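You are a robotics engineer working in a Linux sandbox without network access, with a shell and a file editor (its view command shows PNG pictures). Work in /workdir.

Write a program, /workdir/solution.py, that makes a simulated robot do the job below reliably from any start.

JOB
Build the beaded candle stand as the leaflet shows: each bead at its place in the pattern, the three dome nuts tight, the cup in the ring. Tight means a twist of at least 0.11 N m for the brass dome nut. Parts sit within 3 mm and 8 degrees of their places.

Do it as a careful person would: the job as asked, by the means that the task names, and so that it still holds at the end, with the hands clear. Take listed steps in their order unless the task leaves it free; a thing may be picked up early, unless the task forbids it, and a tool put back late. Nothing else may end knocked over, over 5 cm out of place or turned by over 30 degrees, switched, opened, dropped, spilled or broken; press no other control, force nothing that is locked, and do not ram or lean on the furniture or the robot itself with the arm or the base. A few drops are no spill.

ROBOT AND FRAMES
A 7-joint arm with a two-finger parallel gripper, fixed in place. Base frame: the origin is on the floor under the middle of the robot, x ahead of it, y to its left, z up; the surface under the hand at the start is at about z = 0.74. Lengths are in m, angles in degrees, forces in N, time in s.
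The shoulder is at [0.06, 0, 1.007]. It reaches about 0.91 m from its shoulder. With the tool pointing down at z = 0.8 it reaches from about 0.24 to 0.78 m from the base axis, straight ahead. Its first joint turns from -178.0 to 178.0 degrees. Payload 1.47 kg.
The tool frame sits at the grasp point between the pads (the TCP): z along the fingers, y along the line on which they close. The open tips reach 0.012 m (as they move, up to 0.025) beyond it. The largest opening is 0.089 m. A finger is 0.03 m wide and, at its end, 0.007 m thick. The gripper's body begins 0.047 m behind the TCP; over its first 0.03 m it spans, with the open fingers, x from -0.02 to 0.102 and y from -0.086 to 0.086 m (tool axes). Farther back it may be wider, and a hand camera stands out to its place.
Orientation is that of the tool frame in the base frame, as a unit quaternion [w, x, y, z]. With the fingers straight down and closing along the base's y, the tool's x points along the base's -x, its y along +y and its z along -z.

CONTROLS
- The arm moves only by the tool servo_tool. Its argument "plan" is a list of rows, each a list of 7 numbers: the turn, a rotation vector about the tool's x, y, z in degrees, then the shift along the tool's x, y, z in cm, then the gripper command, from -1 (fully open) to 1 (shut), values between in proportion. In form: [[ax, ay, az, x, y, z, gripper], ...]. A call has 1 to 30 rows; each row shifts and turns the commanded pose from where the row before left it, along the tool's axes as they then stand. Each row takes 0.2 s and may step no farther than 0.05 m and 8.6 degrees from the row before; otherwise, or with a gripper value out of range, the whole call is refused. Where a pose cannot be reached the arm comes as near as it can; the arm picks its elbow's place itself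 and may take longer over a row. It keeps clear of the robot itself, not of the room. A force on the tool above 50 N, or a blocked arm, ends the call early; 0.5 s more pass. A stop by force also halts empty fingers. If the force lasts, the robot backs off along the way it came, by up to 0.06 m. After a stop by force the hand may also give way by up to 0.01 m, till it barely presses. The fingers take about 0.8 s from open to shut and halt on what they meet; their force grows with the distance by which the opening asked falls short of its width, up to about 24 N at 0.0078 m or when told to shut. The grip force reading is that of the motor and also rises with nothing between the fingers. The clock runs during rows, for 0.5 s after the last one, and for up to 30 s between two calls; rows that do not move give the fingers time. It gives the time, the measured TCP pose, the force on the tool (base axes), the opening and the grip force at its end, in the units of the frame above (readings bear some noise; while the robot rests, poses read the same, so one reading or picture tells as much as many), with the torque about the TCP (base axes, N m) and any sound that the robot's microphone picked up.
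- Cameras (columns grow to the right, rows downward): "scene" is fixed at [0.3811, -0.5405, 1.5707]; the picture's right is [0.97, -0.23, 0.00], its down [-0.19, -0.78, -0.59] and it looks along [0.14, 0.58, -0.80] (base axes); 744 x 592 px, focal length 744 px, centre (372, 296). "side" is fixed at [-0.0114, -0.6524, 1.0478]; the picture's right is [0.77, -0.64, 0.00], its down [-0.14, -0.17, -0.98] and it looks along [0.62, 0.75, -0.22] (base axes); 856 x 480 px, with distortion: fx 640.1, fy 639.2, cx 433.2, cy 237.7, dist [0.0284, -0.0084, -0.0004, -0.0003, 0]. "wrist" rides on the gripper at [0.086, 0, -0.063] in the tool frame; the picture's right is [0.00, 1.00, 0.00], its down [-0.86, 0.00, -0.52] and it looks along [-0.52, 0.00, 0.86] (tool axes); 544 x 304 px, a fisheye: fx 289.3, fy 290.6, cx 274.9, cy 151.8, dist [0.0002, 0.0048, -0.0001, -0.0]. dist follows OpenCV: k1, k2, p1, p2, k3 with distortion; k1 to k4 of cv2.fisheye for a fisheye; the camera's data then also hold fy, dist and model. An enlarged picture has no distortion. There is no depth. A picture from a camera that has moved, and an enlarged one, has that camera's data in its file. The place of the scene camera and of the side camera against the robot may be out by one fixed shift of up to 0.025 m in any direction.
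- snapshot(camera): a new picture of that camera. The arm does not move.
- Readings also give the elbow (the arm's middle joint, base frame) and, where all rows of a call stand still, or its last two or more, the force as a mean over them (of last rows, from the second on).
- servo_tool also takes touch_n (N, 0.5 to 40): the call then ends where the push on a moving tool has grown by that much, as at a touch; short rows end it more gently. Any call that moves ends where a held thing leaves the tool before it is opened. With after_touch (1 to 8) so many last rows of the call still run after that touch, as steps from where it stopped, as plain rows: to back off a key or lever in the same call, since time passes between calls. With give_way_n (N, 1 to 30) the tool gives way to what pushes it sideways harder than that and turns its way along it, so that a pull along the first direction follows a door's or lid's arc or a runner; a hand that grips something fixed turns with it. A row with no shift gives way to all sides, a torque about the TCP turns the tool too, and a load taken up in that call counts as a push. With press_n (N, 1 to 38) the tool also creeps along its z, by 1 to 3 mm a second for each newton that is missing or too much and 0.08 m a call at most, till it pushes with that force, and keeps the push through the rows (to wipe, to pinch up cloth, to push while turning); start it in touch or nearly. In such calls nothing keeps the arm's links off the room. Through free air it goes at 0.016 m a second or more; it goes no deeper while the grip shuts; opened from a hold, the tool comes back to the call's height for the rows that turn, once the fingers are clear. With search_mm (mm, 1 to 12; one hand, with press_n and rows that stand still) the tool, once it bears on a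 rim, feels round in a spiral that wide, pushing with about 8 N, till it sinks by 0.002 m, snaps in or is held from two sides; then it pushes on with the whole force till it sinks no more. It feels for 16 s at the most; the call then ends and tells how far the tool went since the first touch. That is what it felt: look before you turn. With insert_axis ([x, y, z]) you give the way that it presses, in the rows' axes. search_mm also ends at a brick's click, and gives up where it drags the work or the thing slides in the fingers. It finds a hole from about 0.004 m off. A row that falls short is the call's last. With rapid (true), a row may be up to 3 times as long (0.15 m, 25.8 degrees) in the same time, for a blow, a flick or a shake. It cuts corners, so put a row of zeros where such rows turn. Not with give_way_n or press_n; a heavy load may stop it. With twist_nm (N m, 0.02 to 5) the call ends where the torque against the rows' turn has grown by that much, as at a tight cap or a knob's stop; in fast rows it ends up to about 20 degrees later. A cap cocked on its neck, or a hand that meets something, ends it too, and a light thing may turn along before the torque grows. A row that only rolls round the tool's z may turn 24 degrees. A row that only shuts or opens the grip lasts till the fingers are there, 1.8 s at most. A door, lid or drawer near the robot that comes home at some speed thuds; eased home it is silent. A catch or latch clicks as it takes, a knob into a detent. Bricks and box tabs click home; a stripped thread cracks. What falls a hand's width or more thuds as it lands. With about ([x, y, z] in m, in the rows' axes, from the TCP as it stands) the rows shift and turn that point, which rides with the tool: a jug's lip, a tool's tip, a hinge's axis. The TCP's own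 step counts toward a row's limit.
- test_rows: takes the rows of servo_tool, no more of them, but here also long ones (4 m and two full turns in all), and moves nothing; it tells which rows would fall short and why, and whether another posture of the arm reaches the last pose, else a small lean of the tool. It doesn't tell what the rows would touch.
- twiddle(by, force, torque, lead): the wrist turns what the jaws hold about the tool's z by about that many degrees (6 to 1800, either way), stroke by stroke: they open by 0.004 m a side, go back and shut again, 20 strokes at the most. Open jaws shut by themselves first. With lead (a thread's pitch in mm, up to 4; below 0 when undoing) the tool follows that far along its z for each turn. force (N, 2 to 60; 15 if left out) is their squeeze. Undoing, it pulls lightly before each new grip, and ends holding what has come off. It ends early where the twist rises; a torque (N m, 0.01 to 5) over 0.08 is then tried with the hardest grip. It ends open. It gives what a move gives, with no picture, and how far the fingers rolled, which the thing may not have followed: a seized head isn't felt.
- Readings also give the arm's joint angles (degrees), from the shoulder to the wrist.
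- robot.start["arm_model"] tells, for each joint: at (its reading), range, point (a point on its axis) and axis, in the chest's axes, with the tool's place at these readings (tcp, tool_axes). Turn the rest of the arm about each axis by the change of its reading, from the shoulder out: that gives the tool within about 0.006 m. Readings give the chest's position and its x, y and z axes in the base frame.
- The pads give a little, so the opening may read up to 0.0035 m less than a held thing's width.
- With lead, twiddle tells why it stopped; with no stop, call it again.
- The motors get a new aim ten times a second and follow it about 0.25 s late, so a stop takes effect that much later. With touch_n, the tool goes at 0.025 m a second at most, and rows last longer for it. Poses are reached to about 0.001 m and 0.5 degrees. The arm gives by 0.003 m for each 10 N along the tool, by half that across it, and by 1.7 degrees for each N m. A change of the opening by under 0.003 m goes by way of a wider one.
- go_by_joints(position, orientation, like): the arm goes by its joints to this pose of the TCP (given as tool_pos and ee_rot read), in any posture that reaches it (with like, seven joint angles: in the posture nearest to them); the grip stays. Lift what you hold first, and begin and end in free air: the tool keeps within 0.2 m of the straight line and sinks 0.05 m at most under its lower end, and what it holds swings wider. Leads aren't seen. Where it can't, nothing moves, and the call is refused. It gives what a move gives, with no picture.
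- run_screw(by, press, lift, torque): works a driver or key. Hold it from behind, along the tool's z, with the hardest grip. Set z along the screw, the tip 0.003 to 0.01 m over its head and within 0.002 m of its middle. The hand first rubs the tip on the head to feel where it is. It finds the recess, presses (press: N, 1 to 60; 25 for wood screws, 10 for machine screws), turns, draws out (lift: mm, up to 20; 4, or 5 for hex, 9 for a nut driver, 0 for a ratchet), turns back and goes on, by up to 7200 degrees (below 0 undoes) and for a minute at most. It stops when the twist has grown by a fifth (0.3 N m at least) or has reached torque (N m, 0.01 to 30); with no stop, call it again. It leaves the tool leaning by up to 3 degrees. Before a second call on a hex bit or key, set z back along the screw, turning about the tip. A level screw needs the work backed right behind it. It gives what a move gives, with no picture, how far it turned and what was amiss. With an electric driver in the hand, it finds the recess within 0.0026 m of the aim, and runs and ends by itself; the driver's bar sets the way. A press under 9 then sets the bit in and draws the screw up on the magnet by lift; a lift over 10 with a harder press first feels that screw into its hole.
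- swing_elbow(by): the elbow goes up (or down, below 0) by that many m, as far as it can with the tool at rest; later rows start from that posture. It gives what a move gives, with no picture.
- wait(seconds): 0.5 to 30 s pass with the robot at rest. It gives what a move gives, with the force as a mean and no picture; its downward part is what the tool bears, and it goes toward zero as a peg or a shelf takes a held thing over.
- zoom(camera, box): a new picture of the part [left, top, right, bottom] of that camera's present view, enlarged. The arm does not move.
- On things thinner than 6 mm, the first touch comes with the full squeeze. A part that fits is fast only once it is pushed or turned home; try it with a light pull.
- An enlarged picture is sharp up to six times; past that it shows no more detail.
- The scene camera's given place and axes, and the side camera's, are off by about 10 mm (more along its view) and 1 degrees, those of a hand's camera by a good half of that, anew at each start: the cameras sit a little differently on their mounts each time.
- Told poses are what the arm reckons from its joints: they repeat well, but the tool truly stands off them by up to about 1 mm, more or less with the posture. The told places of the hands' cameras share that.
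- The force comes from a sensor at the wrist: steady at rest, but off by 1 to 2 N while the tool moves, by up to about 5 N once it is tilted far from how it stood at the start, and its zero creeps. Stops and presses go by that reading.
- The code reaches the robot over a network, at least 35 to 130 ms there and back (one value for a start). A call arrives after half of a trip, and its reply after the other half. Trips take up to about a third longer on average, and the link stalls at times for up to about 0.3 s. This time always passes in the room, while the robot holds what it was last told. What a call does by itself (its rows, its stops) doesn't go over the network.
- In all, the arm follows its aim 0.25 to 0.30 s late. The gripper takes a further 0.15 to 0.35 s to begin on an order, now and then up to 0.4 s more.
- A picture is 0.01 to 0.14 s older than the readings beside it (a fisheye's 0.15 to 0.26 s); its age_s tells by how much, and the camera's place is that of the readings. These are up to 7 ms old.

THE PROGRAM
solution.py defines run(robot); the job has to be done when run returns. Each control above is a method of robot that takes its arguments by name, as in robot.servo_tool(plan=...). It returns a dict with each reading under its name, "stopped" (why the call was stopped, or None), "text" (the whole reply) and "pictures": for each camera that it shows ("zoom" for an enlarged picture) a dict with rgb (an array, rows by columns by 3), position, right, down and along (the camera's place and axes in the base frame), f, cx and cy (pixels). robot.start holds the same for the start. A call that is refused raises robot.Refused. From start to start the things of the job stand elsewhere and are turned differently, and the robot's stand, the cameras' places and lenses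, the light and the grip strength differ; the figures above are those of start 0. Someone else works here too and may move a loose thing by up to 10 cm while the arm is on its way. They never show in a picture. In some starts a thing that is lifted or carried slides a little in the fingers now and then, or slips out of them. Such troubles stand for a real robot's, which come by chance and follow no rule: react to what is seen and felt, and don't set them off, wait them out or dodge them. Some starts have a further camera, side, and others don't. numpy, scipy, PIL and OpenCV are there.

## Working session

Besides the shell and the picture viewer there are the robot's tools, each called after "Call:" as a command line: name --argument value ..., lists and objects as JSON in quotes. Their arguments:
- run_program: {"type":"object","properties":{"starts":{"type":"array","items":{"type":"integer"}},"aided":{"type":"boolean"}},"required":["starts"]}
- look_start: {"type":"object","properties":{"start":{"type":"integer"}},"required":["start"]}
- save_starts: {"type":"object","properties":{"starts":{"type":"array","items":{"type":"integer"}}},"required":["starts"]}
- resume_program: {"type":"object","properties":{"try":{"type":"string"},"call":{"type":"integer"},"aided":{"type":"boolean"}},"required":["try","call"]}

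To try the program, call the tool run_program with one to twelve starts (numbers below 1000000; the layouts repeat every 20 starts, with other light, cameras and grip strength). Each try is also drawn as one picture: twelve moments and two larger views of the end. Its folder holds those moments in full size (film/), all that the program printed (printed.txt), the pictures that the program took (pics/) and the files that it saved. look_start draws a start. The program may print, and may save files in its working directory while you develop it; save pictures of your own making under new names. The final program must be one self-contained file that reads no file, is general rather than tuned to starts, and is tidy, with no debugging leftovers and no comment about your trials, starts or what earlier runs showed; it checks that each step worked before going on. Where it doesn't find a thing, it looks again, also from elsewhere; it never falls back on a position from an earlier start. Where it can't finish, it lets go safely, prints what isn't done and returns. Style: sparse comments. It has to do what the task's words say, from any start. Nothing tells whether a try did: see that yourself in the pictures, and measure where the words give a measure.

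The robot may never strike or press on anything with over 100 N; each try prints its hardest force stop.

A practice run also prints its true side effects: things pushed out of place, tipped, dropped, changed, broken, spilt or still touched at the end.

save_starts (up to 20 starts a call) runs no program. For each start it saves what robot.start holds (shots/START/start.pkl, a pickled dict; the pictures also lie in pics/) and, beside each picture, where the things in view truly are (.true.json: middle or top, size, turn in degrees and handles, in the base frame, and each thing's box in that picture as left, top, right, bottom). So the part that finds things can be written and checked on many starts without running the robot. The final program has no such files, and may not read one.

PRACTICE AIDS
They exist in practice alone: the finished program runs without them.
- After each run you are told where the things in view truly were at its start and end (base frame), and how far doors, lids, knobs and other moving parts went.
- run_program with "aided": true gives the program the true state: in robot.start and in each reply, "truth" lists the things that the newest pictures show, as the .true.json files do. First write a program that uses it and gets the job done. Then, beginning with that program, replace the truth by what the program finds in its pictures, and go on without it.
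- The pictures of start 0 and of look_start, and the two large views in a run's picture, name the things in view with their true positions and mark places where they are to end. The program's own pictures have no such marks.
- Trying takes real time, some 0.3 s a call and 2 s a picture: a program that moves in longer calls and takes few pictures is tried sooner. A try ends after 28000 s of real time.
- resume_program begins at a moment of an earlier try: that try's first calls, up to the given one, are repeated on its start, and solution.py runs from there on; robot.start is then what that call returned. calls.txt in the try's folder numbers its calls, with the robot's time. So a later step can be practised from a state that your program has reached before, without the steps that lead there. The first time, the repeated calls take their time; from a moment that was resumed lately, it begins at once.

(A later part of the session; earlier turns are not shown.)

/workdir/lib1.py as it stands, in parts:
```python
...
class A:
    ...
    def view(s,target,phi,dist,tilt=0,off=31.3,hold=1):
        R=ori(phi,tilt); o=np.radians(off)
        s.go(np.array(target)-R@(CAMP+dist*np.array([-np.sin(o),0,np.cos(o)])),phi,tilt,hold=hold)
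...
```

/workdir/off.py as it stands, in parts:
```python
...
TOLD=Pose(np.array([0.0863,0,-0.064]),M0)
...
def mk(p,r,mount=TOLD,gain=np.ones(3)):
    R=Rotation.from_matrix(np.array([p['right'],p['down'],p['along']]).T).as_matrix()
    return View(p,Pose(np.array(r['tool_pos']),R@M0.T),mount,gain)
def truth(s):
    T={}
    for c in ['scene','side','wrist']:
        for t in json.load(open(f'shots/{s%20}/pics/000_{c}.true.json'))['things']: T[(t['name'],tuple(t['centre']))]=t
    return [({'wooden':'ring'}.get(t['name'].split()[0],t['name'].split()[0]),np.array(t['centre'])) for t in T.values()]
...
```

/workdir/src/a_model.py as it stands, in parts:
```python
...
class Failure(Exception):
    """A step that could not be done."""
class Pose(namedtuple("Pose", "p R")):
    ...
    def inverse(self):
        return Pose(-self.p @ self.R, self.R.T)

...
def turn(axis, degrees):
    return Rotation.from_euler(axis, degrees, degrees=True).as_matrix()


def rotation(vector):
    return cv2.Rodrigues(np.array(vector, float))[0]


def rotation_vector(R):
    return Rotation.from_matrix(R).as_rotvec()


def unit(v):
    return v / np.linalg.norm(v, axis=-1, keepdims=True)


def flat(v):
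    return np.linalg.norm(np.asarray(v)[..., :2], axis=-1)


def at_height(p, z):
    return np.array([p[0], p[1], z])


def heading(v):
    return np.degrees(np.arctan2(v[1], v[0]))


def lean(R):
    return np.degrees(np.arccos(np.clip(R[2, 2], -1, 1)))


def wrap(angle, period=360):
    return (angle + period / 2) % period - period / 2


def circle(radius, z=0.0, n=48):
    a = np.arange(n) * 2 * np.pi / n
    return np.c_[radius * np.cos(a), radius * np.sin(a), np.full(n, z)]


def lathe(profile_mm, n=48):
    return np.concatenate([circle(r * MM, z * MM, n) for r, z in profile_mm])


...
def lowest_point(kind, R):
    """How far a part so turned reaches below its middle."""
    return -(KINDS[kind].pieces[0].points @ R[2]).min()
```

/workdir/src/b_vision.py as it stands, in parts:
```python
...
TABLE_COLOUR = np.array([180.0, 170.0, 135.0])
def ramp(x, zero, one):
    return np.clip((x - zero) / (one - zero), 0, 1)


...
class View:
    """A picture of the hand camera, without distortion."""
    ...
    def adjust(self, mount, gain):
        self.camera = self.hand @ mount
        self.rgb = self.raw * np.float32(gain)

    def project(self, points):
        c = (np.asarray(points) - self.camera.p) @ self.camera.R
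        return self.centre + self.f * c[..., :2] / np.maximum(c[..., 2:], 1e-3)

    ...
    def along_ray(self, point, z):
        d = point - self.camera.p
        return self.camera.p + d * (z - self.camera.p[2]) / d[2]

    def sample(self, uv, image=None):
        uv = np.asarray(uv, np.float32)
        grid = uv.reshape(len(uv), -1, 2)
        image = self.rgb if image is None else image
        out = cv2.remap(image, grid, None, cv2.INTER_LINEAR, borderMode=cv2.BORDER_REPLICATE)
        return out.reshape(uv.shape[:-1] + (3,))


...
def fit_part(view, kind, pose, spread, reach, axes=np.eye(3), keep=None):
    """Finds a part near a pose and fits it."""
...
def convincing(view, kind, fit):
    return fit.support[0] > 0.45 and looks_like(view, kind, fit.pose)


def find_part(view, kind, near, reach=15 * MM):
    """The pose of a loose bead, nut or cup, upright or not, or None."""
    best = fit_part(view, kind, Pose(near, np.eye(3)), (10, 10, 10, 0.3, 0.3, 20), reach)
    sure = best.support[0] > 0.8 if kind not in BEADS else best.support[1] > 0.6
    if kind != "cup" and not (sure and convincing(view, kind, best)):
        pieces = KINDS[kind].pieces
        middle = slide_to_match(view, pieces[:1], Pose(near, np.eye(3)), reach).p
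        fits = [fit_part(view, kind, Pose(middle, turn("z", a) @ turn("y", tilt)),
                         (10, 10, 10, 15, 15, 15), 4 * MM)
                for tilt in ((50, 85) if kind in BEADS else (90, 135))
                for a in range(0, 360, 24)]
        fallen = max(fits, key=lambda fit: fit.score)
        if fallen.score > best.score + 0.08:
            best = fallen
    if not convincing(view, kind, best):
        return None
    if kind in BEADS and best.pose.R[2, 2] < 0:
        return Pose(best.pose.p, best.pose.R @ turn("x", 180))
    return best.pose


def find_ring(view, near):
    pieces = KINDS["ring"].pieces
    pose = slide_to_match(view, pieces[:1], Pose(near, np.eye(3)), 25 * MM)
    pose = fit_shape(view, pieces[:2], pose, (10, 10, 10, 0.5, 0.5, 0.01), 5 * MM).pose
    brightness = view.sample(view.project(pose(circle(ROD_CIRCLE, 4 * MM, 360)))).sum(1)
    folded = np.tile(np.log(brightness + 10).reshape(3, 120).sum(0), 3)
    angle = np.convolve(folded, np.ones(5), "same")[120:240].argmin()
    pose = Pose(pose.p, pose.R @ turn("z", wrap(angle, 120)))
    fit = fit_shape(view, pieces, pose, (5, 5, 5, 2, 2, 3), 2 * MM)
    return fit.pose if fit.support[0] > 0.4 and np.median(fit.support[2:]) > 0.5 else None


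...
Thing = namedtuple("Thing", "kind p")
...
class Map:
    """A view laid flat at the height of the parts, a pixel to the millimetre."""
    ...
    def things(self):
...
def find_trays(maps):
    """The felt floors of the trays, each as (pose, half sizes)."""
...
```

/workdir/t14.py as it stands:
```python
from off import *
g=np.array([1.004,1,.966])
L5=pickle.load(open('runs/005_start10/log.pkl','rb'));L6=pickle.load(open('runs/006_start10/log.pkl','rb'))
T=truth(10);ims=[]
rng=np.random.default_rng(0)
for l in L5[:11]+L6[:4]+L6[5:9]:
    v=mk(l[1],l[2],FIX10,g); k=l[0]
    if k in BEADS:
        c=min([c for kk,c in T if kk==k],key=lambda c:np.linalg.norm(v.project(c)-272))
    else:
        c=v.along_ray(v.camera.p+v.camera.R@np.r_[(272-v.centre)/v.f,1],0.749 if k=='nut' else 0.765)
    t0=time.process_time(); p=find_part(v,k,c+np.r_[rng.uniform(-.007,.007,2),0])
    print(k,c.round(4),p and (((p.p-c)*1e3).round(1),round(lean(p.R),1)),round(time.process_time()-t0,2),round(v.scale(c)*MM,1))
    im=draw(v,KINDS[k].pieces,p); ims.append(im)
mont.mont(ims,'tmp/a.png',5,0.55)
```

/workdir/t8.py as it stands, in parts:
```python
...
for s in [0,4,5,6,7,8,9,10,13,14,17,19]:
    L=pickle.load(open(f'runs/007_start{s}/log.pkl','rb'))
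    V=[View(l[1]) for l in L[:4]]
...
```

View /workdir/tmp/a.png

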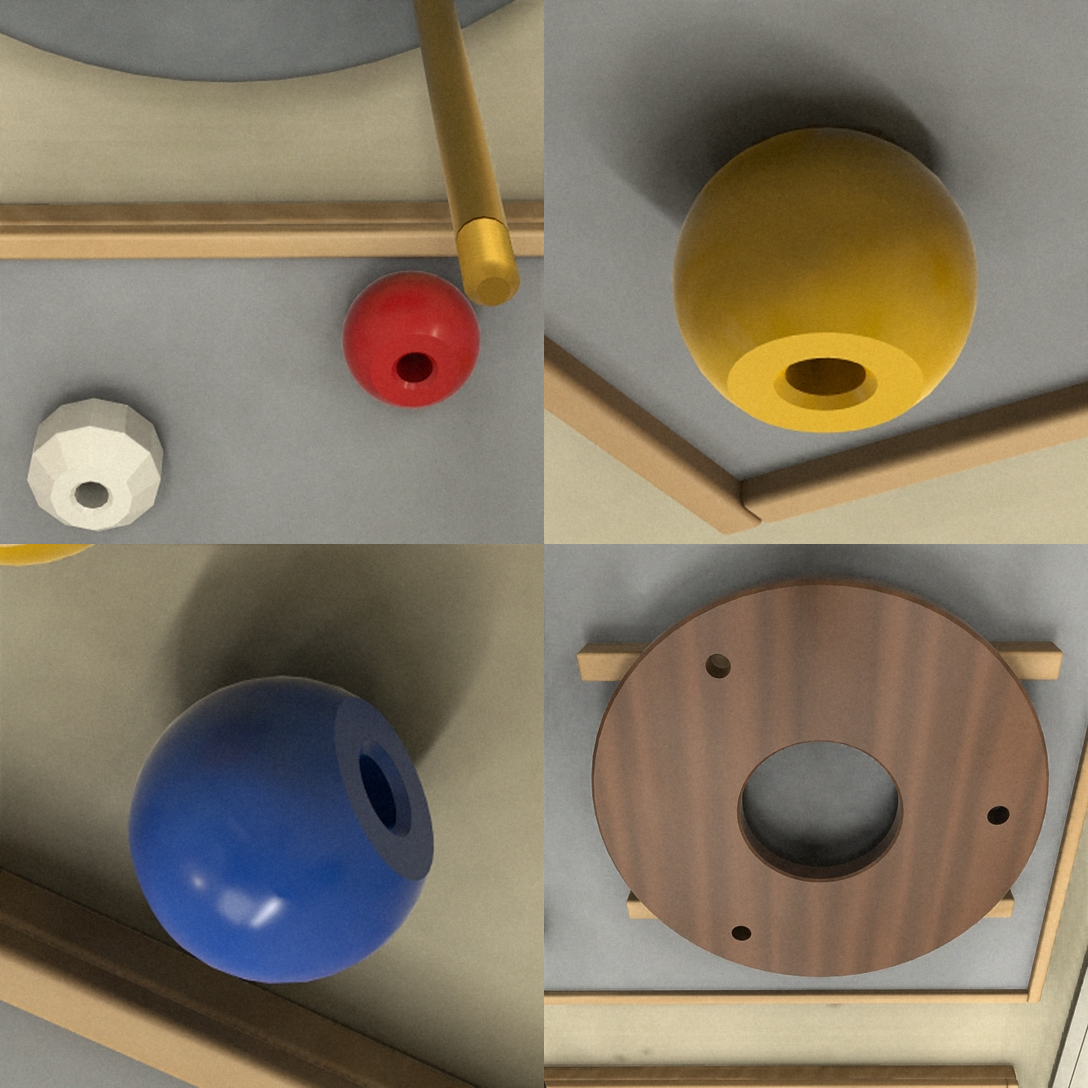

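```bash
cd /workdir; df -h . | tail -1; nproc; free -g | head -2
cat > t17.py <<'E'
from off import *
for s in range(20):
    d=pickle.load(open(f'shots/{s}/start.pkl','rb'))
    print(s,d['tool_pos'],d['ee_rot'],d['joint angles'],d['chest position'],min(c[2] for k,c in truth(s)))
print(d['arm_model']); print({k:v for k,v in d['pictures']['wrist'].items() if k!='rgb'})
L=pickle.load(open('runs/003_start10/log.pkl','rb'));print(L[8][2])
E
python3 t17.py; ls runs/003_start10/pics | head -8
```

```text
/dev/vda        252G  1.8G   80G   3% /
2
               total        used        free      shared  buff/cache   available
Mem:               3           0           3           0           0           3
0 [0.4097, 0.3381, 1.0341] [0.0, 0.0, 1.0, 0.0] [43.7, 1.4, 0.3, 104.2, 0.0, 74.4, -136.0] [-0.0001, -0.0001, 1.007] 0.749
1 [0.3838, -0.259, 1.0588] [0.0, -0.001, 1.0, 0.0] [-36.2, -12.6, -2.2, 115.1, -0.5, 77.4, 141.8] [-0.0001, 0.0, 1.0069] 0.749
2 [0.4186, -0.2607, 1.0177] [0.001, -0.001, 1.0, 0.0] [-38.3, -6.7, 2.1, 115.9, 0.3, 70.7, 143.6] [-0.0, 0.0001, 1.007] 0.749
3 [0.3216, 0.3404, 1.0552] [0.0, -0.001, 1.0, 0.0] [51.0, -9.7, 1.4, 112.8, 0.2, 76.9, -127.8] [-0.0001, -0.0, 1.007] 0.749
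4 [0.3935, -0.213, 1.0774] [0.0, 0.0, 1.0, 0.0] [-38.9, -16.1, 5.4, 115.4, 1.5, 80.8, 146.0] [-0.0, 0.0001, 1.0071] 0.749
5 [0.254, 0.2662, 1.0544] [0.0, 0.0, 1.0, 0.0] [53.6, -29.3, 0.3, 129.9, 0.1, 79.4, -126.2] [0.0, 0.0002, 1.0072] 0.749
6 [0.457, 0.0748, 1.0786] [0.0, 0.0, 1.0, 0.001] [91.2, -38.3, -57.9, 111.8, -31.6, 90.8, -140.7] [-0.0, 0.0002, 1.0071] 0.749
7 [0.4517, 0.2848, 0.9919] [0.0, -0.001, 1.0, 0.0] [31.2, 1.9, 4.8, 110.5, -0.1, 67.6, -144.0] [0.0, 0.0001, 1.0069] 0.749
8 [0.3378, 0.4103, 0.9912] [0.002, -0.002, 1.0, -0.002] [55.4, 4.0, 0.7, 108.2, -0.5, 67.8, -123.9] [0.0, -0.0001, 1.0071] 0.749
9 [0.375, 0.1625, 1.0163] [0.0, 0.0, 1.0, 0.0] [65.6, -28.9, -31.6, 131.6, -15.3, 74.1, -138.4] [-0.0001, -0.0001, 1.007] 0.749
10 [0.4511, -0.1012, 1.0018] [-0.001, -0.001, 1.0, 0.0] [-99.9, -47.5, 64.2, 122.3, 41.7, 84.9, 129.8] [-0.0, -0.0, 1.007] 0.749
11 [0.4088, 0.2165, 1.0491] [0.0, 0.0, 1.0, 0.0] [59.5, -14.8, -24.4, 117.3, -6.2, 76.3, -142.7] [-0.0001, -0.0001, 1.0071] 0.749
12 [0.431, 0.2582, 1.0028] [0.001, -0.001, 1.0, 0.001] [34.6, -4.7, 0.2, 116.2, 0.0, 68.3, -145.3] [-0.0001, 0.0, 1.0071] 0.749
13 [0.4375, 0.0066, 0.9965] [0.001, 0.0, 1.0, 0.0] [80.4, -49.4, -59.5, 128.0, -41.1, 84.4, -142.5] [-0.0001, -0.0, 1.007] 0.749
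14 [0.3931, 0.3588, 1.035] [0.0, -0.001, 1.0, 0.0] [47.2, 2.0, -0.1, 103.4, 0.0, 74.6, -132.9] [-0.0, -0.0001, 1.0071] 0.749
15 [0.464, -0.0051, 1.0292] [0.001, 0.0, 1.0, 0.0] [82.6, -44.0, -61.5, 119.0, -37.8, 86.6, -147.7] [-0.0001, 0.0001, 1.007] 0.749
16 [0.4445, -0.0295, 1.0313] [0.001, -0.001, 1.0, 0.0] [78.0, -48.8, -58.2, 121.6, -39.8, 89.6, -148.5] [-0.0001, 0.0, 1.0071] 0.749
17 [0.2895, 0.2879, 1.0099] [0.0, 0.0, 1.0, 0.0] [50.9, -21.1, 0.4, 130.9, 0.2, 70.2, -128.7] [0.0, -0.0001, 1.0069] 0.749
18 [0.3692, 0.1381, 0.998] [0.0, 0.0, 1.0, 0.0] [71.6, -35.8, -38.7, 136.3, -22.3, 74.3, -135.0] [-0.0002, -0.0001, 1.0069] 0.749
19 [0.4438, -0.1394, 1.0589] [0.0, -0.001, 1.0, 0.0] [-44.4, -15.0, 21.3, 116.2, 5.5, 77.8, 155.0] [-0.0001, 0.0001, 1.0069] 0.749
{'at': [-44.36, -14.97, 21.3, 116.23, 5.5, 77.8, 155.0], 'range': [[-175.0, 175.0], [-116.0, 118.0], [-175.0, 175.0], [-3.0, 181.0], [-175.0, 175.0], [-95.0, 178.0], [-175.0, 175.0]], 'point': [[0.06, 0.0, 0.0], [0.06, 0.0, 0.0], [0.0059, 0.0529, 0.2831], [0.053, 0.0335, 0.2957], [0.3746, -0.1075, 0.2988], [0.3746, -0.1075, 0.2988], [0.4436, -0.1395, 0.2018]], 'axis': [[0.0, 0.0, 1.0], [0.6992, 0.7149, 0.0], [-0.1847, 0.1806, 0.9661], [0.4005, 0.9115, -0.0939], [0.8867, -0.4113, -0.2111], [0.4208, 0.9072, -0.0002], [0.0001, -0.0002, -1.0]], 'slides': [False, False, False, False, False, False, False], 'tcp': [0.4436, -0.1395, 0.052], 'tool_axes': [[-1.0, -0.0021, -0.0001], [-0.0021, 1.0, -0.0002], [0.0001, -0.0002, -1.0]]}
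{'position': array([ 0.3567, -0.1395,  1.1232]), 'right': array([-0.0031,  1.    , -0.0013]), 'down': array([0.855 , 0.0034, 0.5187]), 'along': array([ 0.5187,  0.0005, -0.855 ]), 'f': 289.3, 'cx': 274.9, 'cy': 151.8, 'fy': 290.6, 'dist': array([ 0.0002,  0.0048, -0.0001, -0.    ]), 'model': 'fisheye', 'age_s': 0.216}
{'stopped': None, 'clock': 24.0, 'tool_pos': [0.5982, -0.2745, 0.9403], 'ee_rot': [0.101, -0.256, 0.961, 0.025], 'ft_force': [0.1, -0.1, -0.3], 'ft_torque': [0.02, 0.01, 0.01], 'finger_gap': 0.0888, 'finger_force': 0.1, 'joint angles': [11.9, 33.9, -55.1, 91.7, 41.7, 67.9, 96.8], 'elbow': [0.2531, -0.0031, 1.2331], "joints allow a turn about the tool's z of": [90.0, -290.0], 'chest position': [-0.0, -0.0, 1.007], 'chest axes': [[1.0, 0.0, 0.0], [0.0, 1.0, 0.0], [0.0, 0.0, 1.0]]}
000_scene.json
000_scene.png
000_side.json
000_side.png
000_wrist.json
000_wrist.png
004_zoom.json
004_zoom.png
```

```bash
cd /workdir; cat > src/c_arm.py <<'E'


# ---------------------------------------------------------------- arm and hand camera

SHOULDER = np.array([0.06, 0.0, 1.007])
UPPER_ARM, FOREARM, FOREARM_KINK = 0.2977, 0.3512, np.radians(12.7)
WRIST_OFFSET, WRIST_TO_TCP = 0.076, 0.247
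STRETCH_LIMIT, ROLL_LIMIT, LEAST_BEND = 0.632, 160, 18
WIDEST_GAP = 89 * MM
TRAVEL_Z = TABLE_Z + ROD_TOP + 65 * MM


class Aim(namedtuple("Aim", "p phi tilt", defaults=(0,))):
    """A pose of the hand. phi heads toward its camera, and a tilt above 0 lowers the camera."""

    @property
    def pose(self):
        return Pose(np.asarray(self.p, float), orientation(self.phi, self.tilt))

    def shifted(self, by):
        return self._replace(p=self.p + by)


def orientation(phi, tilt=0):
    return turn("z", phi) @ turn("y", tilt) * [1, -1, -1]


def aim_point(local, target, phi, tilt=0):
    """The aim that brings a point of the hand to a target."""
    return Aim(target - orientation(phi, tilt) @ local, phi, tilt)


def bearing(p):
    return heading(p - SHOULDER)


def headings(p, step=10, through=0):
    """The hand's headings that the wrist allows over a place, in steps through the given one."""
    options = through + step * np.arange(-540 // step, 540 // step + 1)
    return options[np.abs(options - bearing(p)) <= ROLL_LIMIT]


def finger_reach(gap):
    return 25 * MM - 13 * MM * ((gap - 14 * MM) / (75 * MM)) ** 2


def posture(aim):
    """With the elbow up: the distance from shoulder to wrist, the wrist's bend and its roll."""
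    p, R = aim.pose
    hinge = np.cross(UP, unit(at_height(p - SHOULDER, 0)))
    for _ in range(3):
        outward = np.cross(R[:, 2], hinge)
        wrist = p - WRIST_TO_TCP * R[:, 2] - WRIST_OFFSET * outward - SHOULDER
        stretch = np.linalg.norm(wrist)
        cosine = (stretch ** 2 + FOREARM ** 2 - UPPER_ARM ** 2) / (2 * stretch * FOREARM)
        dip = np.arccos(min(cosine, 1)) + FOREARM_KINK - np.arcsin(wrist[2] / stretch)
        forearm = np.cos(dip) * unit(at_height(wrist, 0)) - np.sin(dip) * UP
        hinge = unit(np.cross(forearm, R[:, 2]))
    return stretch, np.degrees(np.arccos(forearm @ R[:, 2])), -heading(outward @ R)


def reachable(aim):
    stretch, bend, roll = posture(aim)
    plain = bearing(aim.p) - aim.phi
    extra = wrap(roll - plain)
    return (0.22 < stretch < STRETCH_LIMIT and bend > LEAST_BEND
            and abs(extra) < 70 and abs(plain + extra) <= ROLL_LIMIT + 1)


def raised(aim):
    """An aim over this one at travel height, drawn in as far as the arm's reach needs."""
    aim = aim._replace(p=at_height(aim.p, max(aim.p[2], TRAVEL_Z)))
    while posture(aim)[0] > STRETCH_LIMIT and flat(aim.p - SHOULDER) > 0.3:
        aim = aim.shifted(-5 * MM * unit(at_height(aim.p - SHOULDER, 0)))
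    return aim


class Arm:
    def __init__(self, robot):
        self.robot = robot
        self.opening = WIDEST_GAP
        self.sync(robot.start)

    @property
    def pose(self):
        w, x, y, z = self.reply["ee_rot"]
        return Pose(np.array(self.reply["tool_pos"]), Rotation.from_quat([x, y, z, w]).as_matrix())

    @property
    def gap(self):
        return self.reply["finger_gap"]

    @property
    def force(self):
        return np.array(self.reply["ft_force"])

    def sync(self, reply):
        """Goes on from the measured pose, as the robot does after a stop."""
        self.reply = reply
        self.commanded = p, R = self.pose
        plain = bearing(p) - reply["joint angles"][6]
        self.aim = Aim(p, plain + wrap(heading(R[:, 0]) - plain), -np.degrees(np.arcsin(R[2, 0])))

    def move(self, aim, step=45 * MM, rest=0, **options):
        """Goes straight to an aim and rests for so many rows. Tells whether nothing stopped it."""
        start = self.aim
        swing = np.hypot(aim.phi - start.phi, aim.tilt - start.tilt)
        count = int(max(np.linalg.norm(aim.p - start.p) / step, swing / 7.5)) + 1
        grip = 1 - 2 * self.opening / WIDEST_GAP
        rows = []
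        for share in np.arange(1, count + 1) / count:
            goal = Aim(*(a + share * (b - a) for a, b in zip(start, aim))).pose
            change = self.commanded.inverse() @ goal
            row = np.r_[np.degrees(rotation_vector(change.R)), 100 * change.p, grip].round(2)
            self.commanded = self.commanded @ Pose(row[3:6] / 100, rotation(np.radians(row[:3])))
            rows.append(row.tolist())
        rows += [[0.0] * 6 + rows[-1][6:]] * rest
        for first in range(0, len(rows), 30):
            self.reply = self.robot.servo_tool(plan=rows[first:first + 30], **options)
            if self.reply["stopped"]:
                self.sync(self.reply)
                return False
        self.aim = aim
        if "press_n" in options:
            self.sync(self.reply)
        elif np.linalg.norm(self.pose.p - aim.p) > 6 * MM:
            self.sync(self.reply)
            raise Failure("the arm fell short")
        return True

    def go(self, aim, **options):
        if not self.move(aim, **options):
            raise Failure(f"the arm was stopped ({self.reply['stopped']})")

    def rise(self):
        high = raised(self.aim)
        if high.p[2] > self.aim.p[2] + 2 * MM:
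            self.go(high)

    def travel(self, aim):
        """Goes to an aim over everything on the table, and comes to rest."""
        self.rise()
        high = raised(aim)
        if np.linalg.norm(high.p - aim.p) > 2 * MM:
            self.go(high)
        self.go(aim, rest=2)

    def grip(self, opening):
        self.opening = opening
        self.go(self.aim)

    def reset_posture(self, aim):
        self.go(raised(self.aim._replace(p=at_height(self.aim.p, aim.p[2]))))
        x, y, z, w = Rotation.from_matrix(aim.pose.R).as_quat().tolist()
        self.sync(self.robot.go_by_joints(position=aim.p.tolist(), orientation=[w, x, y, z],
                                          like=[0, -10, 0, 105, 0, 85, -aim.phi]))


def camera_pose(picture):
    axes = np.array([picture["right"], picture["down"], picture["along"]]).T
    return Pose(np.array(picture["position"]), Rotation.from_matrix(axes).as_matrix())


class Eye:
    def __init__(self, robot, arm):
        self.robot, self.arm = robot, arm
        picture = robot.snapshot(camera="wrist")["pictures"]["wrist"]
        self.f, self.centre = picture["f"], np.array([picture["cx"], picture["cy"]])
        self.size = np.array(picture["rgb"].shape[1::-1])
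        self.told = self.mount = arm.pose.inverse() @ camera_pose(picture)
        self.gain = np.ones(3)

    def zoom(self, middle, half):
        half = np.minimum(half, self.size / 2)
        middle = np.clip(middle, half, self.size - half)
        box = np.r_[middle - half, middle + half].round().astype(int).tolist()
        picture = self.robot.zoom(camera="wrist", box=box)["pictures"]["zoom"]
        # The camera's axes are told with more digits than the tool's.
        hand = Pose(self.arm.pose.p, camera_pose(picture).R @ self.told.R.T)
        return View(picture, hand, self.mount, self.gain)

    def wide(self):
        return self.zoom(self.centre, 0.57 * self.f)

    def look(self, target, radius):
        c = (self.arm.pose @ self.mount).inverse()(target)
        middle = self.centre + self.f * np.arctan2(flat(c), c[2]) * c[:2] / max(flat(c), 1e-9)
        return self.zoom(middle, np.clip(self.f * radius / np.linalg.norm(c), 30, 0.57 * self.f))
E
cat > t18.py <<'E'
from off import *
import glob
for f in glob.glob('runs/00[356]*/log.pkl')+['runs/007_start10/log.pkl']:
  for l in pickle.load(open(f,'rb')):
    if not l[2]: continue
    class R: start=l[2]
    a=Arm(R); 
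    if abs(a.aim.tilt)>3 or abs(l[2]['joint angles'][2])<8: print(a.aim.p,round(a.aim.phi),round(a.aim.tilt),np.round(posture(a.aim),3),reachable(a.aim),l[2]['joint angles'])
for r,t in [(0.70,0),(0.71,0),(0.75,-10),(0.78,-20),(0.81,-20),(0.81,-25),(0.83,-30),(0.86,-40)]:
    a=aim_point([0,0,0.02],np.array([r+.06,0,.757]),0,t); print(r,t,posture(a),reachable(a),raised(a),posture(raised(a)))
t0=time.time();[reachable(a) for _ in range(1000)];print(time.time()-t0)
E
python3 t18.py
```

```text
[ 0.6779 -0.2087  0.8739] 140 0 [   0.587   65.27  -158.392] True [-16.1, 41.2, -3.8, 73.4, 2.8, 65.4, -159.9]
[ 0.6988 -0.2162  0.8737] -150 -13 [  0.649  96.36  134.64 ] False [-5.6, 72.1, -48.6, 24.7, 34.8, 98.5, 125.3]
[ 0.6354 -0.2524  0.8528] -150 27 [ 0.504 40.679 95.82 ] True [5.9, 38.5, -44.5, 98.5, 64.1, 56.1, 81.2]
[ 0.5982 -0.2745  0.9403] -150 12 [  0.53   58.422 114.055] True [11.9, 33.9, -55.1, 91.7, 41.7, 67.9, 96.8]
[ 0.5718 -0.0502  0.9228] -150 12 [  0.425  44.669 135.845] True [57.1, 12.7, -67.9, 120.7, 26.2, 47.9, 124.3]
[ 0.5966 -0.0645  0.9255] -89 6 [ 0.497 61.731 77.362] True [40.2, 15.4, -52.9, 114.2, 26.3, 50.1, 63.1]
[ 0.6238 -0.0369  0.9341] -1 -10 [ 0.474 47.748 -3.86 ] True [28.9, 16.6, -38.1, 108.2, 22.3, 51.3, -20.3]
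[ 0.5951 -0.008   0.932 ] 90 -6 [  0.491  61.398 -96.521] True [22.0, 8.4, -25.8, 116.7, 13.9, 46.3, -102.0]
[ 0.5718 -0.0222  0.9256] 150 6 [   0.444   51.077 -148.975] True [16.4, 4.6, -21.5, 121.9, 11.9, 44.9, -162.7]
[0.5332 0.0056 0.8977] 144 30 [   0.329   26.378 -105.888] True [8.3, -6.0, -11.2, 147.7, -47.2, 9.0, -105.7]
[ 0.4191 -0.017   0.9241] 91 -6 [  0.33   56.289 -99.88 ] True [14.2, -27.2, -19.9, 152.0, -3.3, 43.9, -92.3]
[ 0.4191 -0.017   0.9242] 91 -6 [  0.33   56.307 -99.878] True [14.2, -27.2, -19.9, 152.0, -3.3, 43.9, -92.3]
[ 0.4191 -0.017   0.9242] 91 -6 [  0.33   56.307 -99.878] True [14.2, -27.2, -19.9, 152.0, -3.3, 43.9, -92.3]
[ 0.4191 -0.017   0.9242] 91 -6 [  0.33   56.307 -99.878] True [14.2, -27.2, -19.9, 152.0, -3.3, 43.9, -92.3]
[ 0.3969 -0.1     0.8223] 0 0 [  0.282  35.289 -16.532] True [-13.8, -7.3, -2.8, 152.2, -0.6, 35.1, -16.1]
[ 0.4337 -0.0992  0.814 ] 0 30 [ 0.445 72.583 -8.265] True [-11.1, 20.4, -0.6, 116.7, -5.7, 72.5, -8.5]
[ 0.3991 -0.0968  0.8223] -90 0 [ 0.284 35.42  73.87 ] True [-13.9, -7.2, -2.2, 152.0, 0.2, 35.0, 74.1]
[ 0.5885 -0.2056  0.8605] -90 0 [ 0.501 53.227 68.987] True [-17.2, 25.0, -4.7, 101.9, 2.5, 53.3, 67.4]
[ 0.5401 -0.1523  0.8388] 139 32 [   0.331   11.967 -117.099] False [-33.4, 9.3, 13.0, 136.9, -74.4, 12.4, -89.9]
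[0.4292 0.1489 0.8177] 0 25 [ 0.432 66.993 13.377] True [2.6, 17.8, 15.9, 120.2, 3.7, 66.3, 16.8]
[0.5389 0.1531 0.826 ] 60 25 [  0.519  72.898 -28.74 ] True [18.6, 31.4, 6.6, 97.1, -18.4, 73.4, -26.2]
[0.5415 0.3046 0.8264] 30 0 [ 0.498 48.682  2.78 ] True [28.1, 28.2, 4.8, 103.2, -2.9, 48.6, 4.5]
[0.6589 0.1901 0.827 ] 170 25 [   0.472   22.51  -126.242] True [7.7, 29.7, 12.0, 108.5, -42.5, 25.5, -116.6]
[0.5963 0.0246 0.9373] 0 0 [ 0.493 61.428  2.751] True [0.6, 14.1, 2.2, 104.3, -0.6, 61.4, 3.1]
[0.6219 0.0248 0.9343] 0 20 [ 0.605 95.672  2.218] True [0.8, 38.9, 2.1, 65.5, -0.3, 95.7, 2.9]
[ 0.5499 -0.1499  0.9504] 90 0 [   0.476   62.381 -106.898] True [-12.7, 9.1, -4.7, 108.6, 1.1, 62.5, -107.5]
[ 0.5492 -0.0004  1.0903] -90 0 [ 0.529 83.777 90.115] True [-3.2, 1.9, 3.2, 94.5, -0.1, 83.1, 90.1]
[0.5499 0.0001 1.0908] 90 0 [  0.53   83.888 -90.244] True [-5.3, 2.4, 5.4, 93.8, -0.2, 83.7, -90.1]
[ 0.5495 -0.2355  1.091 ] 90 0 [   0.572   86.803 -115.747] True [-20.3, 13.7, -6.5, 79.5, 1.4, 86.7, -116.7]
[0.5799 0.05   1.0208] 165 35 [   0.375   28.393 -139.807] True [-0.9, -10.9, 8.8, 132.5, -25.5, 27.8, -137.4]
0.7 0 (0.6242315275600874, 64.3016554139879, -0.0) True Aim(p=array([0.74  , 0.    , 0.9295]), phi=0, tilt=0) (0.627332647006355, 79.36406518623593, -0.0)
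0.71 0 (0.6342278770284385, 67.61188886435825, -0.0) False Aim(p=array([0.74  , 0.    , 0.9295]), phi=0, tilt=0) (0.627332647006355, 79.36406518623593, -0.0)
0.75 -10 (0.6287905984707598, 54.13408544515969, -0.0) True Aim(p=array([0.78652704, 0.        , 0.9295    ]), phi=0, tilt=-10) (0.627612547965305, 67.84461774957705, -0.0)
0.78 -20 (0.6177739176697832, 38.6144760769936, -0.0) True Aim(p=array([0.8331596, 0.       , 0.9295   ]), phi=0, tilt=-20) (0.6305200209448509, 56.505337079117, -0.0)
0.81 -20 (0.6477503008924127, 51.93933911580082, -0.0) False Aim(p=array([0.8331596, 0.       , 0.9295   ]), phi=0, tilt=-20) (0.6305200209448509, 56.505337079117, -0.0)
0.81 -25 (0.6295621388738999, 35.75703205039761, -0.0) True Aim(p=array([0.85154763, 0.        , 0.9295    ]), phi=0, tilt=-25) (0.6287468571826631, 49.611286517562114, -0.0)
0.83 -30 (0.6332320614540397, 30.557220226619155, -0.0) False Aim(p=array([0.87  , 0.    , 0.9295]), phi=0, tilt=-30) (0.6284348969481028, 43.05047426377049, -0.0)
0.86 -40 (0.6371757093100345, 18.7552213978003, -0.0) False Aim(p=array([0.90214425, 0.        , 0.9295    ]), phi=0, tilt=-40) (0.62830880775805, 29.74239970923847, -0.0)
0.17537927627563477
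```

```bash
cd /workdir; python3 - <<'E'
p='src/c_arm.py'; s=open(p).read()
s=s.replace('''            raise Failure(f"the arm was stopped ({self.reply['stopped']})")
''','''            raise Failure(f"the arm was stopped ({self.reply['stopped']})")
        # Rows are relative, so the reckoned pose is kept near the measured one.
        error = self.commanded.inverse() @ self.pose
        self.commanded = self.commanded @ Pose(0.4 * error.p, rotation(0.3 * rotation_vector(error.R)))
''')
open(p,'w').write(s)

p='src/b_vision.py'; s=open(p).read()
a=s.index('def find_part('); b=s.index('def find_ring(')
s=s[:a]+'''def likely_bores(view, middle):
    """Attitudes of a bead: those that put its bore on a dark spot, and those that hide it."""
    toward = unit(view.camera.p - middle)
    across = unit(np.cross(toward, view.camera.R[:, 1]))
    facing = np.array([across, np.cross(toward, across), toward]).T
    angles = [(a, tilt) for tilt in range(3, 76, 8) for a in range(0, 360, 8)]
    turns = facing @ Rotation.from_euler("ZY", angles, degrees=True).as_matrix()

    def brightness(radius):
        points = middle + circle(radius, 8.5 * MM, 12) @ turns.transpose(0, 2, 1)
        return np.log(view.sample(view.project(points)).max(-1) + 6)

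    darkness = np.minimum(brightness(5 * MM) - brightness(1.8 * MM), 0.5).mean(1)
    hidden = [facing @ turn("z", a) @ turn("y", 85) for a in range(0, 180, 20)]
    return list(turns[np.argsort(-darkness)[:2]]) + hidden


def find_part(view, kind, near, reach=15 * MM):
    """The pose of a loose bead, nut or cup, upright or not, or None."""
    best = fit_part(view, kind, Pose(near, np.eye(3)), (10, 10, 10, 0.3, 0.3, 20), reach)
    sure = best.support[0] > 0.8 if kind not in BEADS else best.support[1] > 0.6
    if kind != "cup" and not (sure and convincing(view, kind, best)):
        if kind in BEADS:
            attitudes = likely_bores(view, best.pose.p)
        else:
            attitudes = [turn("z", a) @ turn("y", tilt)
                         for tilt in (90, 135) for a in range(0, 360, 30)]
        fits = [fit_part(view, kind, Pose(best.pose.p, R), (10, 10, 10, 15, 15, 15), 4 * MM)
                for R in attitudes]
        fallen = max(fits, key=lambda fit: fit.score)
        if fallen.score > best.score + 0.08:
            best = fallen
    return right_way_up(kind, best.pose) if convincing(view, kind, best) else None


def right_way_up(kind, pose):
    """A bead is alike at both ends."""
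    return Pose(pose.p, pose.R @ turn("x", 180)) if kind in BEADS and pose.R[2, 2] < 0 else pose


'''+s[b:]
open(p,'w').write(s)
E
python3 t14.py | grep blue
cat > src/d_plan.py <<'E'


# ---------------------------------------------------------------- room for the hand

FINGER_HALF_WIDTH = 16 * MM
JAW_SLACK = 4.5 * MM
TIP_MARGIN, LEAST_DEPTH = 2.2 * MM, 3.2 * MM
UPRIGHT = 12

Grasp = namedtuple("Grasp", "aim width")


def hand_boxes(gap):
    """The hand as boxes in mm: least and most x, least and most |y|, height over the tips."""
    g = gap / MM / 2
    return MM * np.array([
        [-16, 16, g, g + 7, 0, 45],
        [-8, 8, g, g + 14, 8, 45],
        [-19, 19, g, g + 19, 36, 60],
        [-20, 20, g, g + 38, 50, 72],
        [-20, 20, g, min(g + 56, 88), 58, 110],
        [-28, 60, -1, 54, 70, 110],
        [60, 120, -1, 30, 76, 150],
        [-62, 60, -1, 54, 100, 240],
        [-125, 125, -1, 125, 210, 350]])


def clearance(aim, gap, points):
    x, y, z = aim.pose.inverse()(points).T
    local = np.array([x, np.abs(y), finger_reach(gap) - z])
    boxes = hand_boxes(gap)[:, :, None]
    outside = np.maximum(boxes[:, ::2] - local, local - boxes[:, 1::2])
    return (np.linalg.norm(np.maximum(outside, 0), axis=1) + np.minimum(outside.max(1), 0)).min()


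def line(a, b, step):
    return np.linspace(a, b, int(np.linalg.norm(np.subtract(b, a)) / step) + 2)


def cheapest(options, gap, obstacles):
    """Of (cost, aim) pairs, the aim that is best once the room for the hand is counted in."""
    best, least = None, np.inf
    for cost, aim in sorted(options, key=lambda option: option[0]):
        if cost >= least:
            break
        room = clearance(aim, gap, obstacles) / MM if reachable(aim) else -1
        cost += 40 * ramp(room, 3.5, 0) + 4 * ramp(room, 12, 3.5)
        if room > 0 and cost < least:
            best, least = aim, cost
    return best


class Table:
    """What is known of the things on the table."""

    def __init__(self):
        self.stand = None
        self.trays = []
        self.loose = []
        self.fitted = []

    def floor(self, p):
        if flat(p - self.stand.p) < BASE_RADIUS:
            return TABLE_Z + BASE_HEIGHT
        on_tray = any((np.abs(pose.inverse()(p)[:2]) < half).all() for pose, half in self.trays)
        return FELT_Z if on_tray else TABLE_Z

    def forget(self, p, within=15 * MM):
        self.loose = [t for t in self.loose if flat(t.p - p) > within]

    def note(self, kind, p):
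        self.forget(p)
        self.loose.append(Thing(kind, p))

    def bounds(self):
        """The least and the most x and y of the trays and the stand."""
        corners = [pose(np.c_[half * [[1, 1], [1, -1], [-1, 1], [-1, -1]], np.zeros(4)])
                   for pose, half in self.trays]
        corners = np.concatenate(corners + [self.stand(circle(2 * BASE_RADIUS))])
        return corners.min(0), corners.max(0)

    def remoteness(self, p):
        """How far a place is beside or behind the trays, where leaflets and other kits are."""
        low, high = self.bounds()
        return max(p[0] - high[0], min(max(low[1] - p[1], p[1] - high[1]), p[0] - low[0] + 0.05), 0)

    def fence(self):
        """The leaflet leans back behind the trays, and what stands beside them is unknown."""
        low, high = self.bounds()
        ys = [t.p[1] for t in self.loose if t.p[0] > low[0] - 0.08]
        right, left = min(ys + [low[1]]) - 0.045, max(ys + [high[1]]) + 0.045
        points = []
        for h in np.arange(0, 0.3, 0.015):
            x, z = high[0] + 0.015 + 0.5 * h, TABLE_Z + h
            points.append(line([x, right - 0.1, z], [x, left, z], 0.015))
            if h < 0.11:
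                points += [line([low[0], y, z], [x, y, z], 0.015)
                           for y in (right - 0.3 * h, left + 0.3 * h)]
        return np.concatenate(points)

    def obstacles(self, around, skip=True):
        """Points on everything near a place; with skip, not on the part that lies there."""
        points = [self.fence(), self.stand(lathe([(75, 10), (75, 19.3)], 120))]
        column = lathe([(12, z) for z in np.linspace(25, ROD_TOP / MM + 12, 12)], 10)
        points += [self.stand(rod + column) for rod in RODS]
        for pose, half in self.trays:
            for size in (half, half + 5 * MM):
                corners = np.c_[size * [[1, 1], [1, -1], [-1, -1], [-1, 1]], np.zeros(4)]
                points += [pose(line(corners[i - 1], corners[i], 4 * MM)) for i in range(4)]
        for kind, p in self.loose:
            if kind == "ring":
                battens = [line([-0.076, y, -0.004], [0.076, y, -0.004], 4 * MM)
                           for y in (-0.046, -0.038, 0.038, 0.046)]
                points.append(p + np.concatenate(battens))
            if not (skip and flat(p - around) < 12 * MM):
                r, h = KINDS[kind].radius / MM, KINDS[kind].half / MM
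                rounded = [(r, -4), (r, 5), (8, h + 1), (0, h + 2)]
                points.append(p + lathe(rounded if r < 15 else [(r, 0), (r, h)], int(2 * r)))
        points = np.concatenate(points)
        return points[flat(points - around) < 0.45]

    def grasp(self, kind, part, phi_now):
        """The best way to take a bead, a nut or the cup, or None."""
        k = KINDS[kind]
        width = 2 * k.radius
        upright = lean(part.R) < UPRIGHT
        height = lowest_point(kind, part.R) - TIP_MARGIN
        options = []
        for tilt in range(-40, 26, 5):
            sine, cosine = np.sin(np.radians(tilt)), np.cos(np.radians(tilt))
            for phi in headings(part.p, through=0 if upright else heading(part.R[:, 2])):
                cost = 0.01 * abs(phi - phi_now) + 0.15 * abs(tilt)
                if upright:
                    cost += 12 * (tilt != 0)
                else:
                    cost += 0.6 * righting_tilt(kind, part.R[:, 2] @ orientation(phi, tilt))[1]
                for shift in np.array([0, 4, -4, 8, -8]) * MM:
                    deepest = (height - FINGER_HALF_WIDTH * abs(sine) + shift * sine) / cosine
                    for depth in min(k.depth, deepest) - np.array([0, 3.4]) * MM:
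                        if depth >= min(LEAST_DEPTH, k.depth):
                            local = [shift, 0, finger_reach(width) - depth]
                            options.append((cost + (0.8 * abs(shift) + 2 * (k.depth - depth)) / MM,
                                            aim_point(local, part.p, phi, tilt)))
        aim = cheapest(options, width + 2 * JAW_SLACK, self.obstacles(part.p))
        return aim and Grasp(aim, width)

    def ring_grasp(self, ring, phi_now):
        """One finger goes into the ring's bore, the other outside its rim."""
        k = KINDS["ring"]
        inner = np.sqrt(RING_BORE ** 2 - (15 * MM) ** 2)
        width = k.radius - inner
        options = []
        for phi in headings(ring.p):
            for side in (1, -1):
                for depth in (7 * MM, 3 * MM):
                    local = [0, side * (k.radius + inner) / 2, finger_reach(width) - depth]
                    aim = aim_point(local, ring.p, phi)
                    from_hole = abs(wrap(heading(aim.p - ring.p) - heading(ring.R[:, 0]), 120))
                    swing = wrap(heading(self.stand.R[:, 0]) - heading(ring.R[:, 0]), 120)
                    if reachable(aim_point(local, self.stand.p + ROD_TOP * UP, phi + swing)):
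                        options.append((0.002 * abs(phi - phi_now) - 0.1 * from_hole - depth / MM, aim))
        aim = cheapest(options, width + 2 * JAW_SLACK, self.obstacles(ring.p))
        return aim and Grasp(aim, width)

    def put_down(self, kind, held, hand):
        """An aim that sets the held part on a free spot of the table, as upright as may be."""
        tilt = righting_tilt(kind, held.R[:, 2])[0]
        gap = 2 * KINDS[kind].radius
        down = -orientation(0, tilt)[2]
        tips = FINGER_HALF_WIDTH * abs(down[0]) + finger_reach(gap) * down[2] - held.p @ down
        height = max(lowest_point(kind, orientation(0, tilt) @ held.R) + 0.5 * MM, tips + TIP_MARGIN)
        obstacles = self.obstacles(np.array([0.5, 0.0, TABLE_Z]), skip=False)
        options = []
        for x in np.arange(0.38, 0.56, 0.02):
            for y in np.arange(-0.24, 0.25, 0.02):
                spot = np.array([x, y, TABLE_Z + height])
                room = flat(obstacles - spot).min()
                if room > gap / 2 + 0.03 and self.floor(spot) == TABLE_Z:
                    cost = 10 * flat(spot - hand.p) - 200 * min(room, 0.075)
                    options += [(cost + 0.01 * abs(phi - hand.phi), aim_point(held.p, spot, phi, tilt))
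                                for phi in headings(spot, 20)]
        return cheapest(options, gap + 2 * JAW_SLACK, obstacles)


def righting_tilt(kind, axis):
    """The hand's tilt that best stands up a part with this axis in the hand, and the lean left."""
    tilts = np.arange(-52, 26)
    up = -axis[0] * np.sin(np.radians(tilts)) - axis[2] * np.cos(np.radians(tilts))
    up = np.abs(up) if kind in BEADS else up
    return tilts[up.argmax()], np.degrees(np.arccos(min(up.max(), 1)))
E
cat > t19.py <<'E'
from off import *
for s in [0,4,5,6,7,8,9,10,13,14,17,19]:
    L=pickle.load(open(f'runs/007_start{s}/log.pkl','rb')); t0=time.time()
    V=[mk(l[1],l[2],TOLD) for l in L[:4]]
    Ms=[Map(v) for v in V]
    ref=np.median(np.concatenate([m.rgb[m.valid&(Map.GRID[...,0]<0.48)] for m in Ms]),0); g=TABLE_COLOUR/ref; g/=g[1]
    for v in V: v.adjust(TOLD,g)
    Ms=[Map(v) for v in V]; T=truth(s)
    tb=Table(); tb.trays=find_trays(Ms)
    for m in Ms:
        for t in m.things():
            if t.kind=='base': tb.stand=Pose(at_height(t.p,.74),np.eye(3))
    for m in Ms:
        for t in m.things():
            if t.kind!='base' and tb.remoteness(t.p)<0.09 and t.p[0]<tb.bounds()[1][0] and t.p[1]>tb.bounds()[0][1] and (t.kind!='white' or any(flat(t.p-c)<.02 for k,c in T)):
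                tb.note(t.kind,m.view.along_ray(t.p,tb.floor(t.p)+KINDS[t.kind].half+(0.01 if t.kind=='ring' else 0)))
    out=[]
    t0=time.time()
    for k,p in tb.loose:
        if k=='green': continue
        gr=tb.ring_grasp(Pose(p,np.eye(3)),0) if k=='ring' else tb.grasp(k,Pose(p,np.eye(3)),0)
        if gr is None: out.append((k,p.round(3).tolist(),None)); continue
        h=gr.aim.pose.inverse()@Pose(p,np.eye(3)); c=clearance(gr.aim,gr.width+2*JAW_SLACK,tb.obstacles(p))/MM
        if gr.aim.tilt or abs(h.p[0])>1e-3 or c<3.4 or k=='ring':
            pd=tb.put_down(k,h,gr.aim) if gr.aim.tilt else None
            out.append(f"{k} r{flat(p-SHOULDER):.2f} phi{gr.aim.phi} t{gr.aim.tilt} s{h.p[0]/MM:.0f} d{(finger_reach(gr.width)-h.p[2])/MM:.1f} c{c:.1f}"+(f" ->{pd.p[:2].round(2)} {pd.phi}" if pd else ''))
    print(s,round(time.time()-t0,1),out)
E
python3 t19.py
```

```text
blue [0.543 0.306 0.751] (array([-0. , -2. , -1.5]), 73.1) 0.11 13.4
blue [0.543 0.306 0.751] (array([-0.1, -0.1,  0.4]), 81.7) 0.12 13.3
0 2.2 ['ring r0.72 phi-90 t0 s0 d7.0 c9.0', 'red r0.58 phi90 t0 s-8 d6.8 c3.7', 'red r0.69 phi90 t0 s-8 d6.8 c3.7', 'red r0.76 phi40 t-15 s-4 d3.8 c6.0 ->[0.48 0.02] 60', 'brown r0.75 phi160 t10 s0 d4.1 c6.5 ->[0.46 0.2 ] 160', 'blue r0.73 phi80 t-10 s-4 d4.8 c9.5 ->[0.46 0.24] 80', 'blue r0.77 phi60 t-20 s-8 d4.3 c4.2 ->[0.46 0.24] 80', 'white r0.67 phi0 t0 s0 d3.4 c3.3']
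4 2.1 ['blue r0.70 phi170 t0 s-8 d6.8 c3.7', 'white r0.55 phi-90 t0 s4 d6.8 c6.2', 'red r0.71 phi60 t-30 s-8 d3.2 c4.1 ->[ 0.42 -0.04] 60', 'brown r0.70 phi-70 t-30 s-8 d3.2 c3.4 ->[ 0.42 -0.04] -80', 'white r0.57 phi0 t0 s0 d3.4 c3.0', 'ring r0.71 phi-90 t0 s0 d7.0 c6.9']
5 2.5 ['ring r0.69 phi-90 t0 s0 d7.0 c22.0', 'brown r0.69 phi-90 t0 s0 d3.4 c3.1', 'white r0.57 phi0 t0 s0 d3.4 c2.5', 'yellow r0.50 phi0 t0 s0 d3.4 c2.2', 'red r0.72 phi170 t15 s4 d3.8 c3.4 ->[ 0.46 -0.04] 120', 'blue r0.76 phi-130 t15 s4 d3.8 c9.6 ->[0.42 0.02] -120']
6 1.9 ['ring r0.64 phi20 t0 s0 d7.0 c10.1', 'red r0.74 phi50 t-10 s-0 d4.1 c4.3 ->[0.42 0.2 ] 80', 'blue r0.79 phi40 t-25 s-8 d3.8 c12.5 ->[0.4  0.24] 80', 'blue r0.79 phi10 t-30 s-8 d3.2 c2.5 ->[0.42 0.2 ] -20', 'brown r0.50 phi0 t0 s8 d6.8 c5.5', 'brown r0.72 phi70 t-5 s0 d5.4 c12.3 ->[0.42 0.2 ] 60']
7 2.3 ['ring r0.71 phi-80 t0 s0 d7.0 c8.9', 'brown r0.67 phi-150 t0 s-4 d3.4 c2.2', 'white r0.69 phi0 t-20 s-8 d4.3 c1.3 ->[ 0.44 -0.08] 40']
8 1.1 ['yellow r0.28 phi0 t5 s0 d5.4 c51.8 ->[0.38 0.08] 0', 'red r0.71 phi150 t0 s-8 d6.8 c3.7', 'blue r0.74 phi-120 t10 s0 d4.1 c14.9 ->[0.44 0.06] -120']
9 1.8 ['ring r0.72 phi-90 t0 s0 d7.0 c22.0', 'red r0.68 phi90 t0 s-8 d6.8 c3.8', 'brown r0.75 phi150 t15 s4 d3.8 c1.2 ->[ 0.5  -0.04] 120', 'red r0.75 phi170 t10 s0 d4.1 c9.0 ->[ 0.5  -0.04] 140', 'blue r0.73 phi-100 t10 s0 d4.1 c25.6 ->[0.42 0.12] -100', 'blue r0.76 phi40 t-15 s-4 d3.8 c6.1 ->[ 0.5  -0.04] 40']
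10 2.7 ['yellow r0.55 phi-90 t0 s8 d6.8 c4.0', 'blue r0.57 phi-60 t0 s4 d6.8 c1.7', 'white r0.73 phi-100 t10 s0 d4.1 c21.4 ->[0.4  0.24] -100', 'red r0.52 phi140 t20 s8 d4.3 c4.2 ->[0.46 0.02] 120', 'brown r0.71 phi170 t10 s-4 d3.4 c3.4 ->[0.46 0.03] 120', 'ring r0.67 phi-160 t0 s0 d7.0 c12.3']
13 1.1 ['ring r0.70 phi-20 t0 s0 d7.0 c11.3', 'nut r0.62 phi90 t0 s-8 d6.8 c3.2', 'blue r0.72 phi-110 t5 s-0 d5.4 c12.5 ->[0.4  0.24] -120']
14 1.7 ['ring r0.69 phi-90 t0 s0 d7.0 c8.5', 'brown r0.71 phi-150 t10 s0 d4.1 c3.4 ->[ 0.46 -0.04] -140', 'blue r0.72 phi170 t10 s4 d4.8 c3.3 ->[0.38 0.2 ] 160', 'white r0.71 phi-90 t5 s0 d5.4 c11.4 ->[0.38 0.22] -100']
17 1.1 ['ring r0.68 phi-90 t0 s0 d7.0 c9.5', 'white r0.58 phi10 t0 s-4 d6.8 c3.9', 'white r0.57 phi90 t0 s-8 d6.8 c4.6', 'red r0.71 phi170 t0 s-8 d6.8 c10.6', 'white r0.64 phi-90 t0 s-4 d6.8 c3.5']
19 2.2 ['yellow r0.57 phi-90 t0 s4 d6.8 c3.7', 'red r0.74 phi170 t10 s-0 d4.1 c3.9 ->[0.4  0.22] 160', 'blue r0.66 phi-90 t0 s-8 d3.4 c3.4', 'blue r0.73 phi80 t-10 s0 d4.1 c4.8 ->[0.4  0.24] 80', 'brown r0.73 phi0 t-25 s-8 d3.8 c4.7 ->[0.4  0.16] -20', 'brown r0.26 phi0 t10 s0 d4.1 c67.6 ->[0.4  0.08] 0', 'ring r0.67 phi20 t0 s0 d7.0 c12.2', 'nut r0.44 phi0 t0 s8 d6.8 c4.5']
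```

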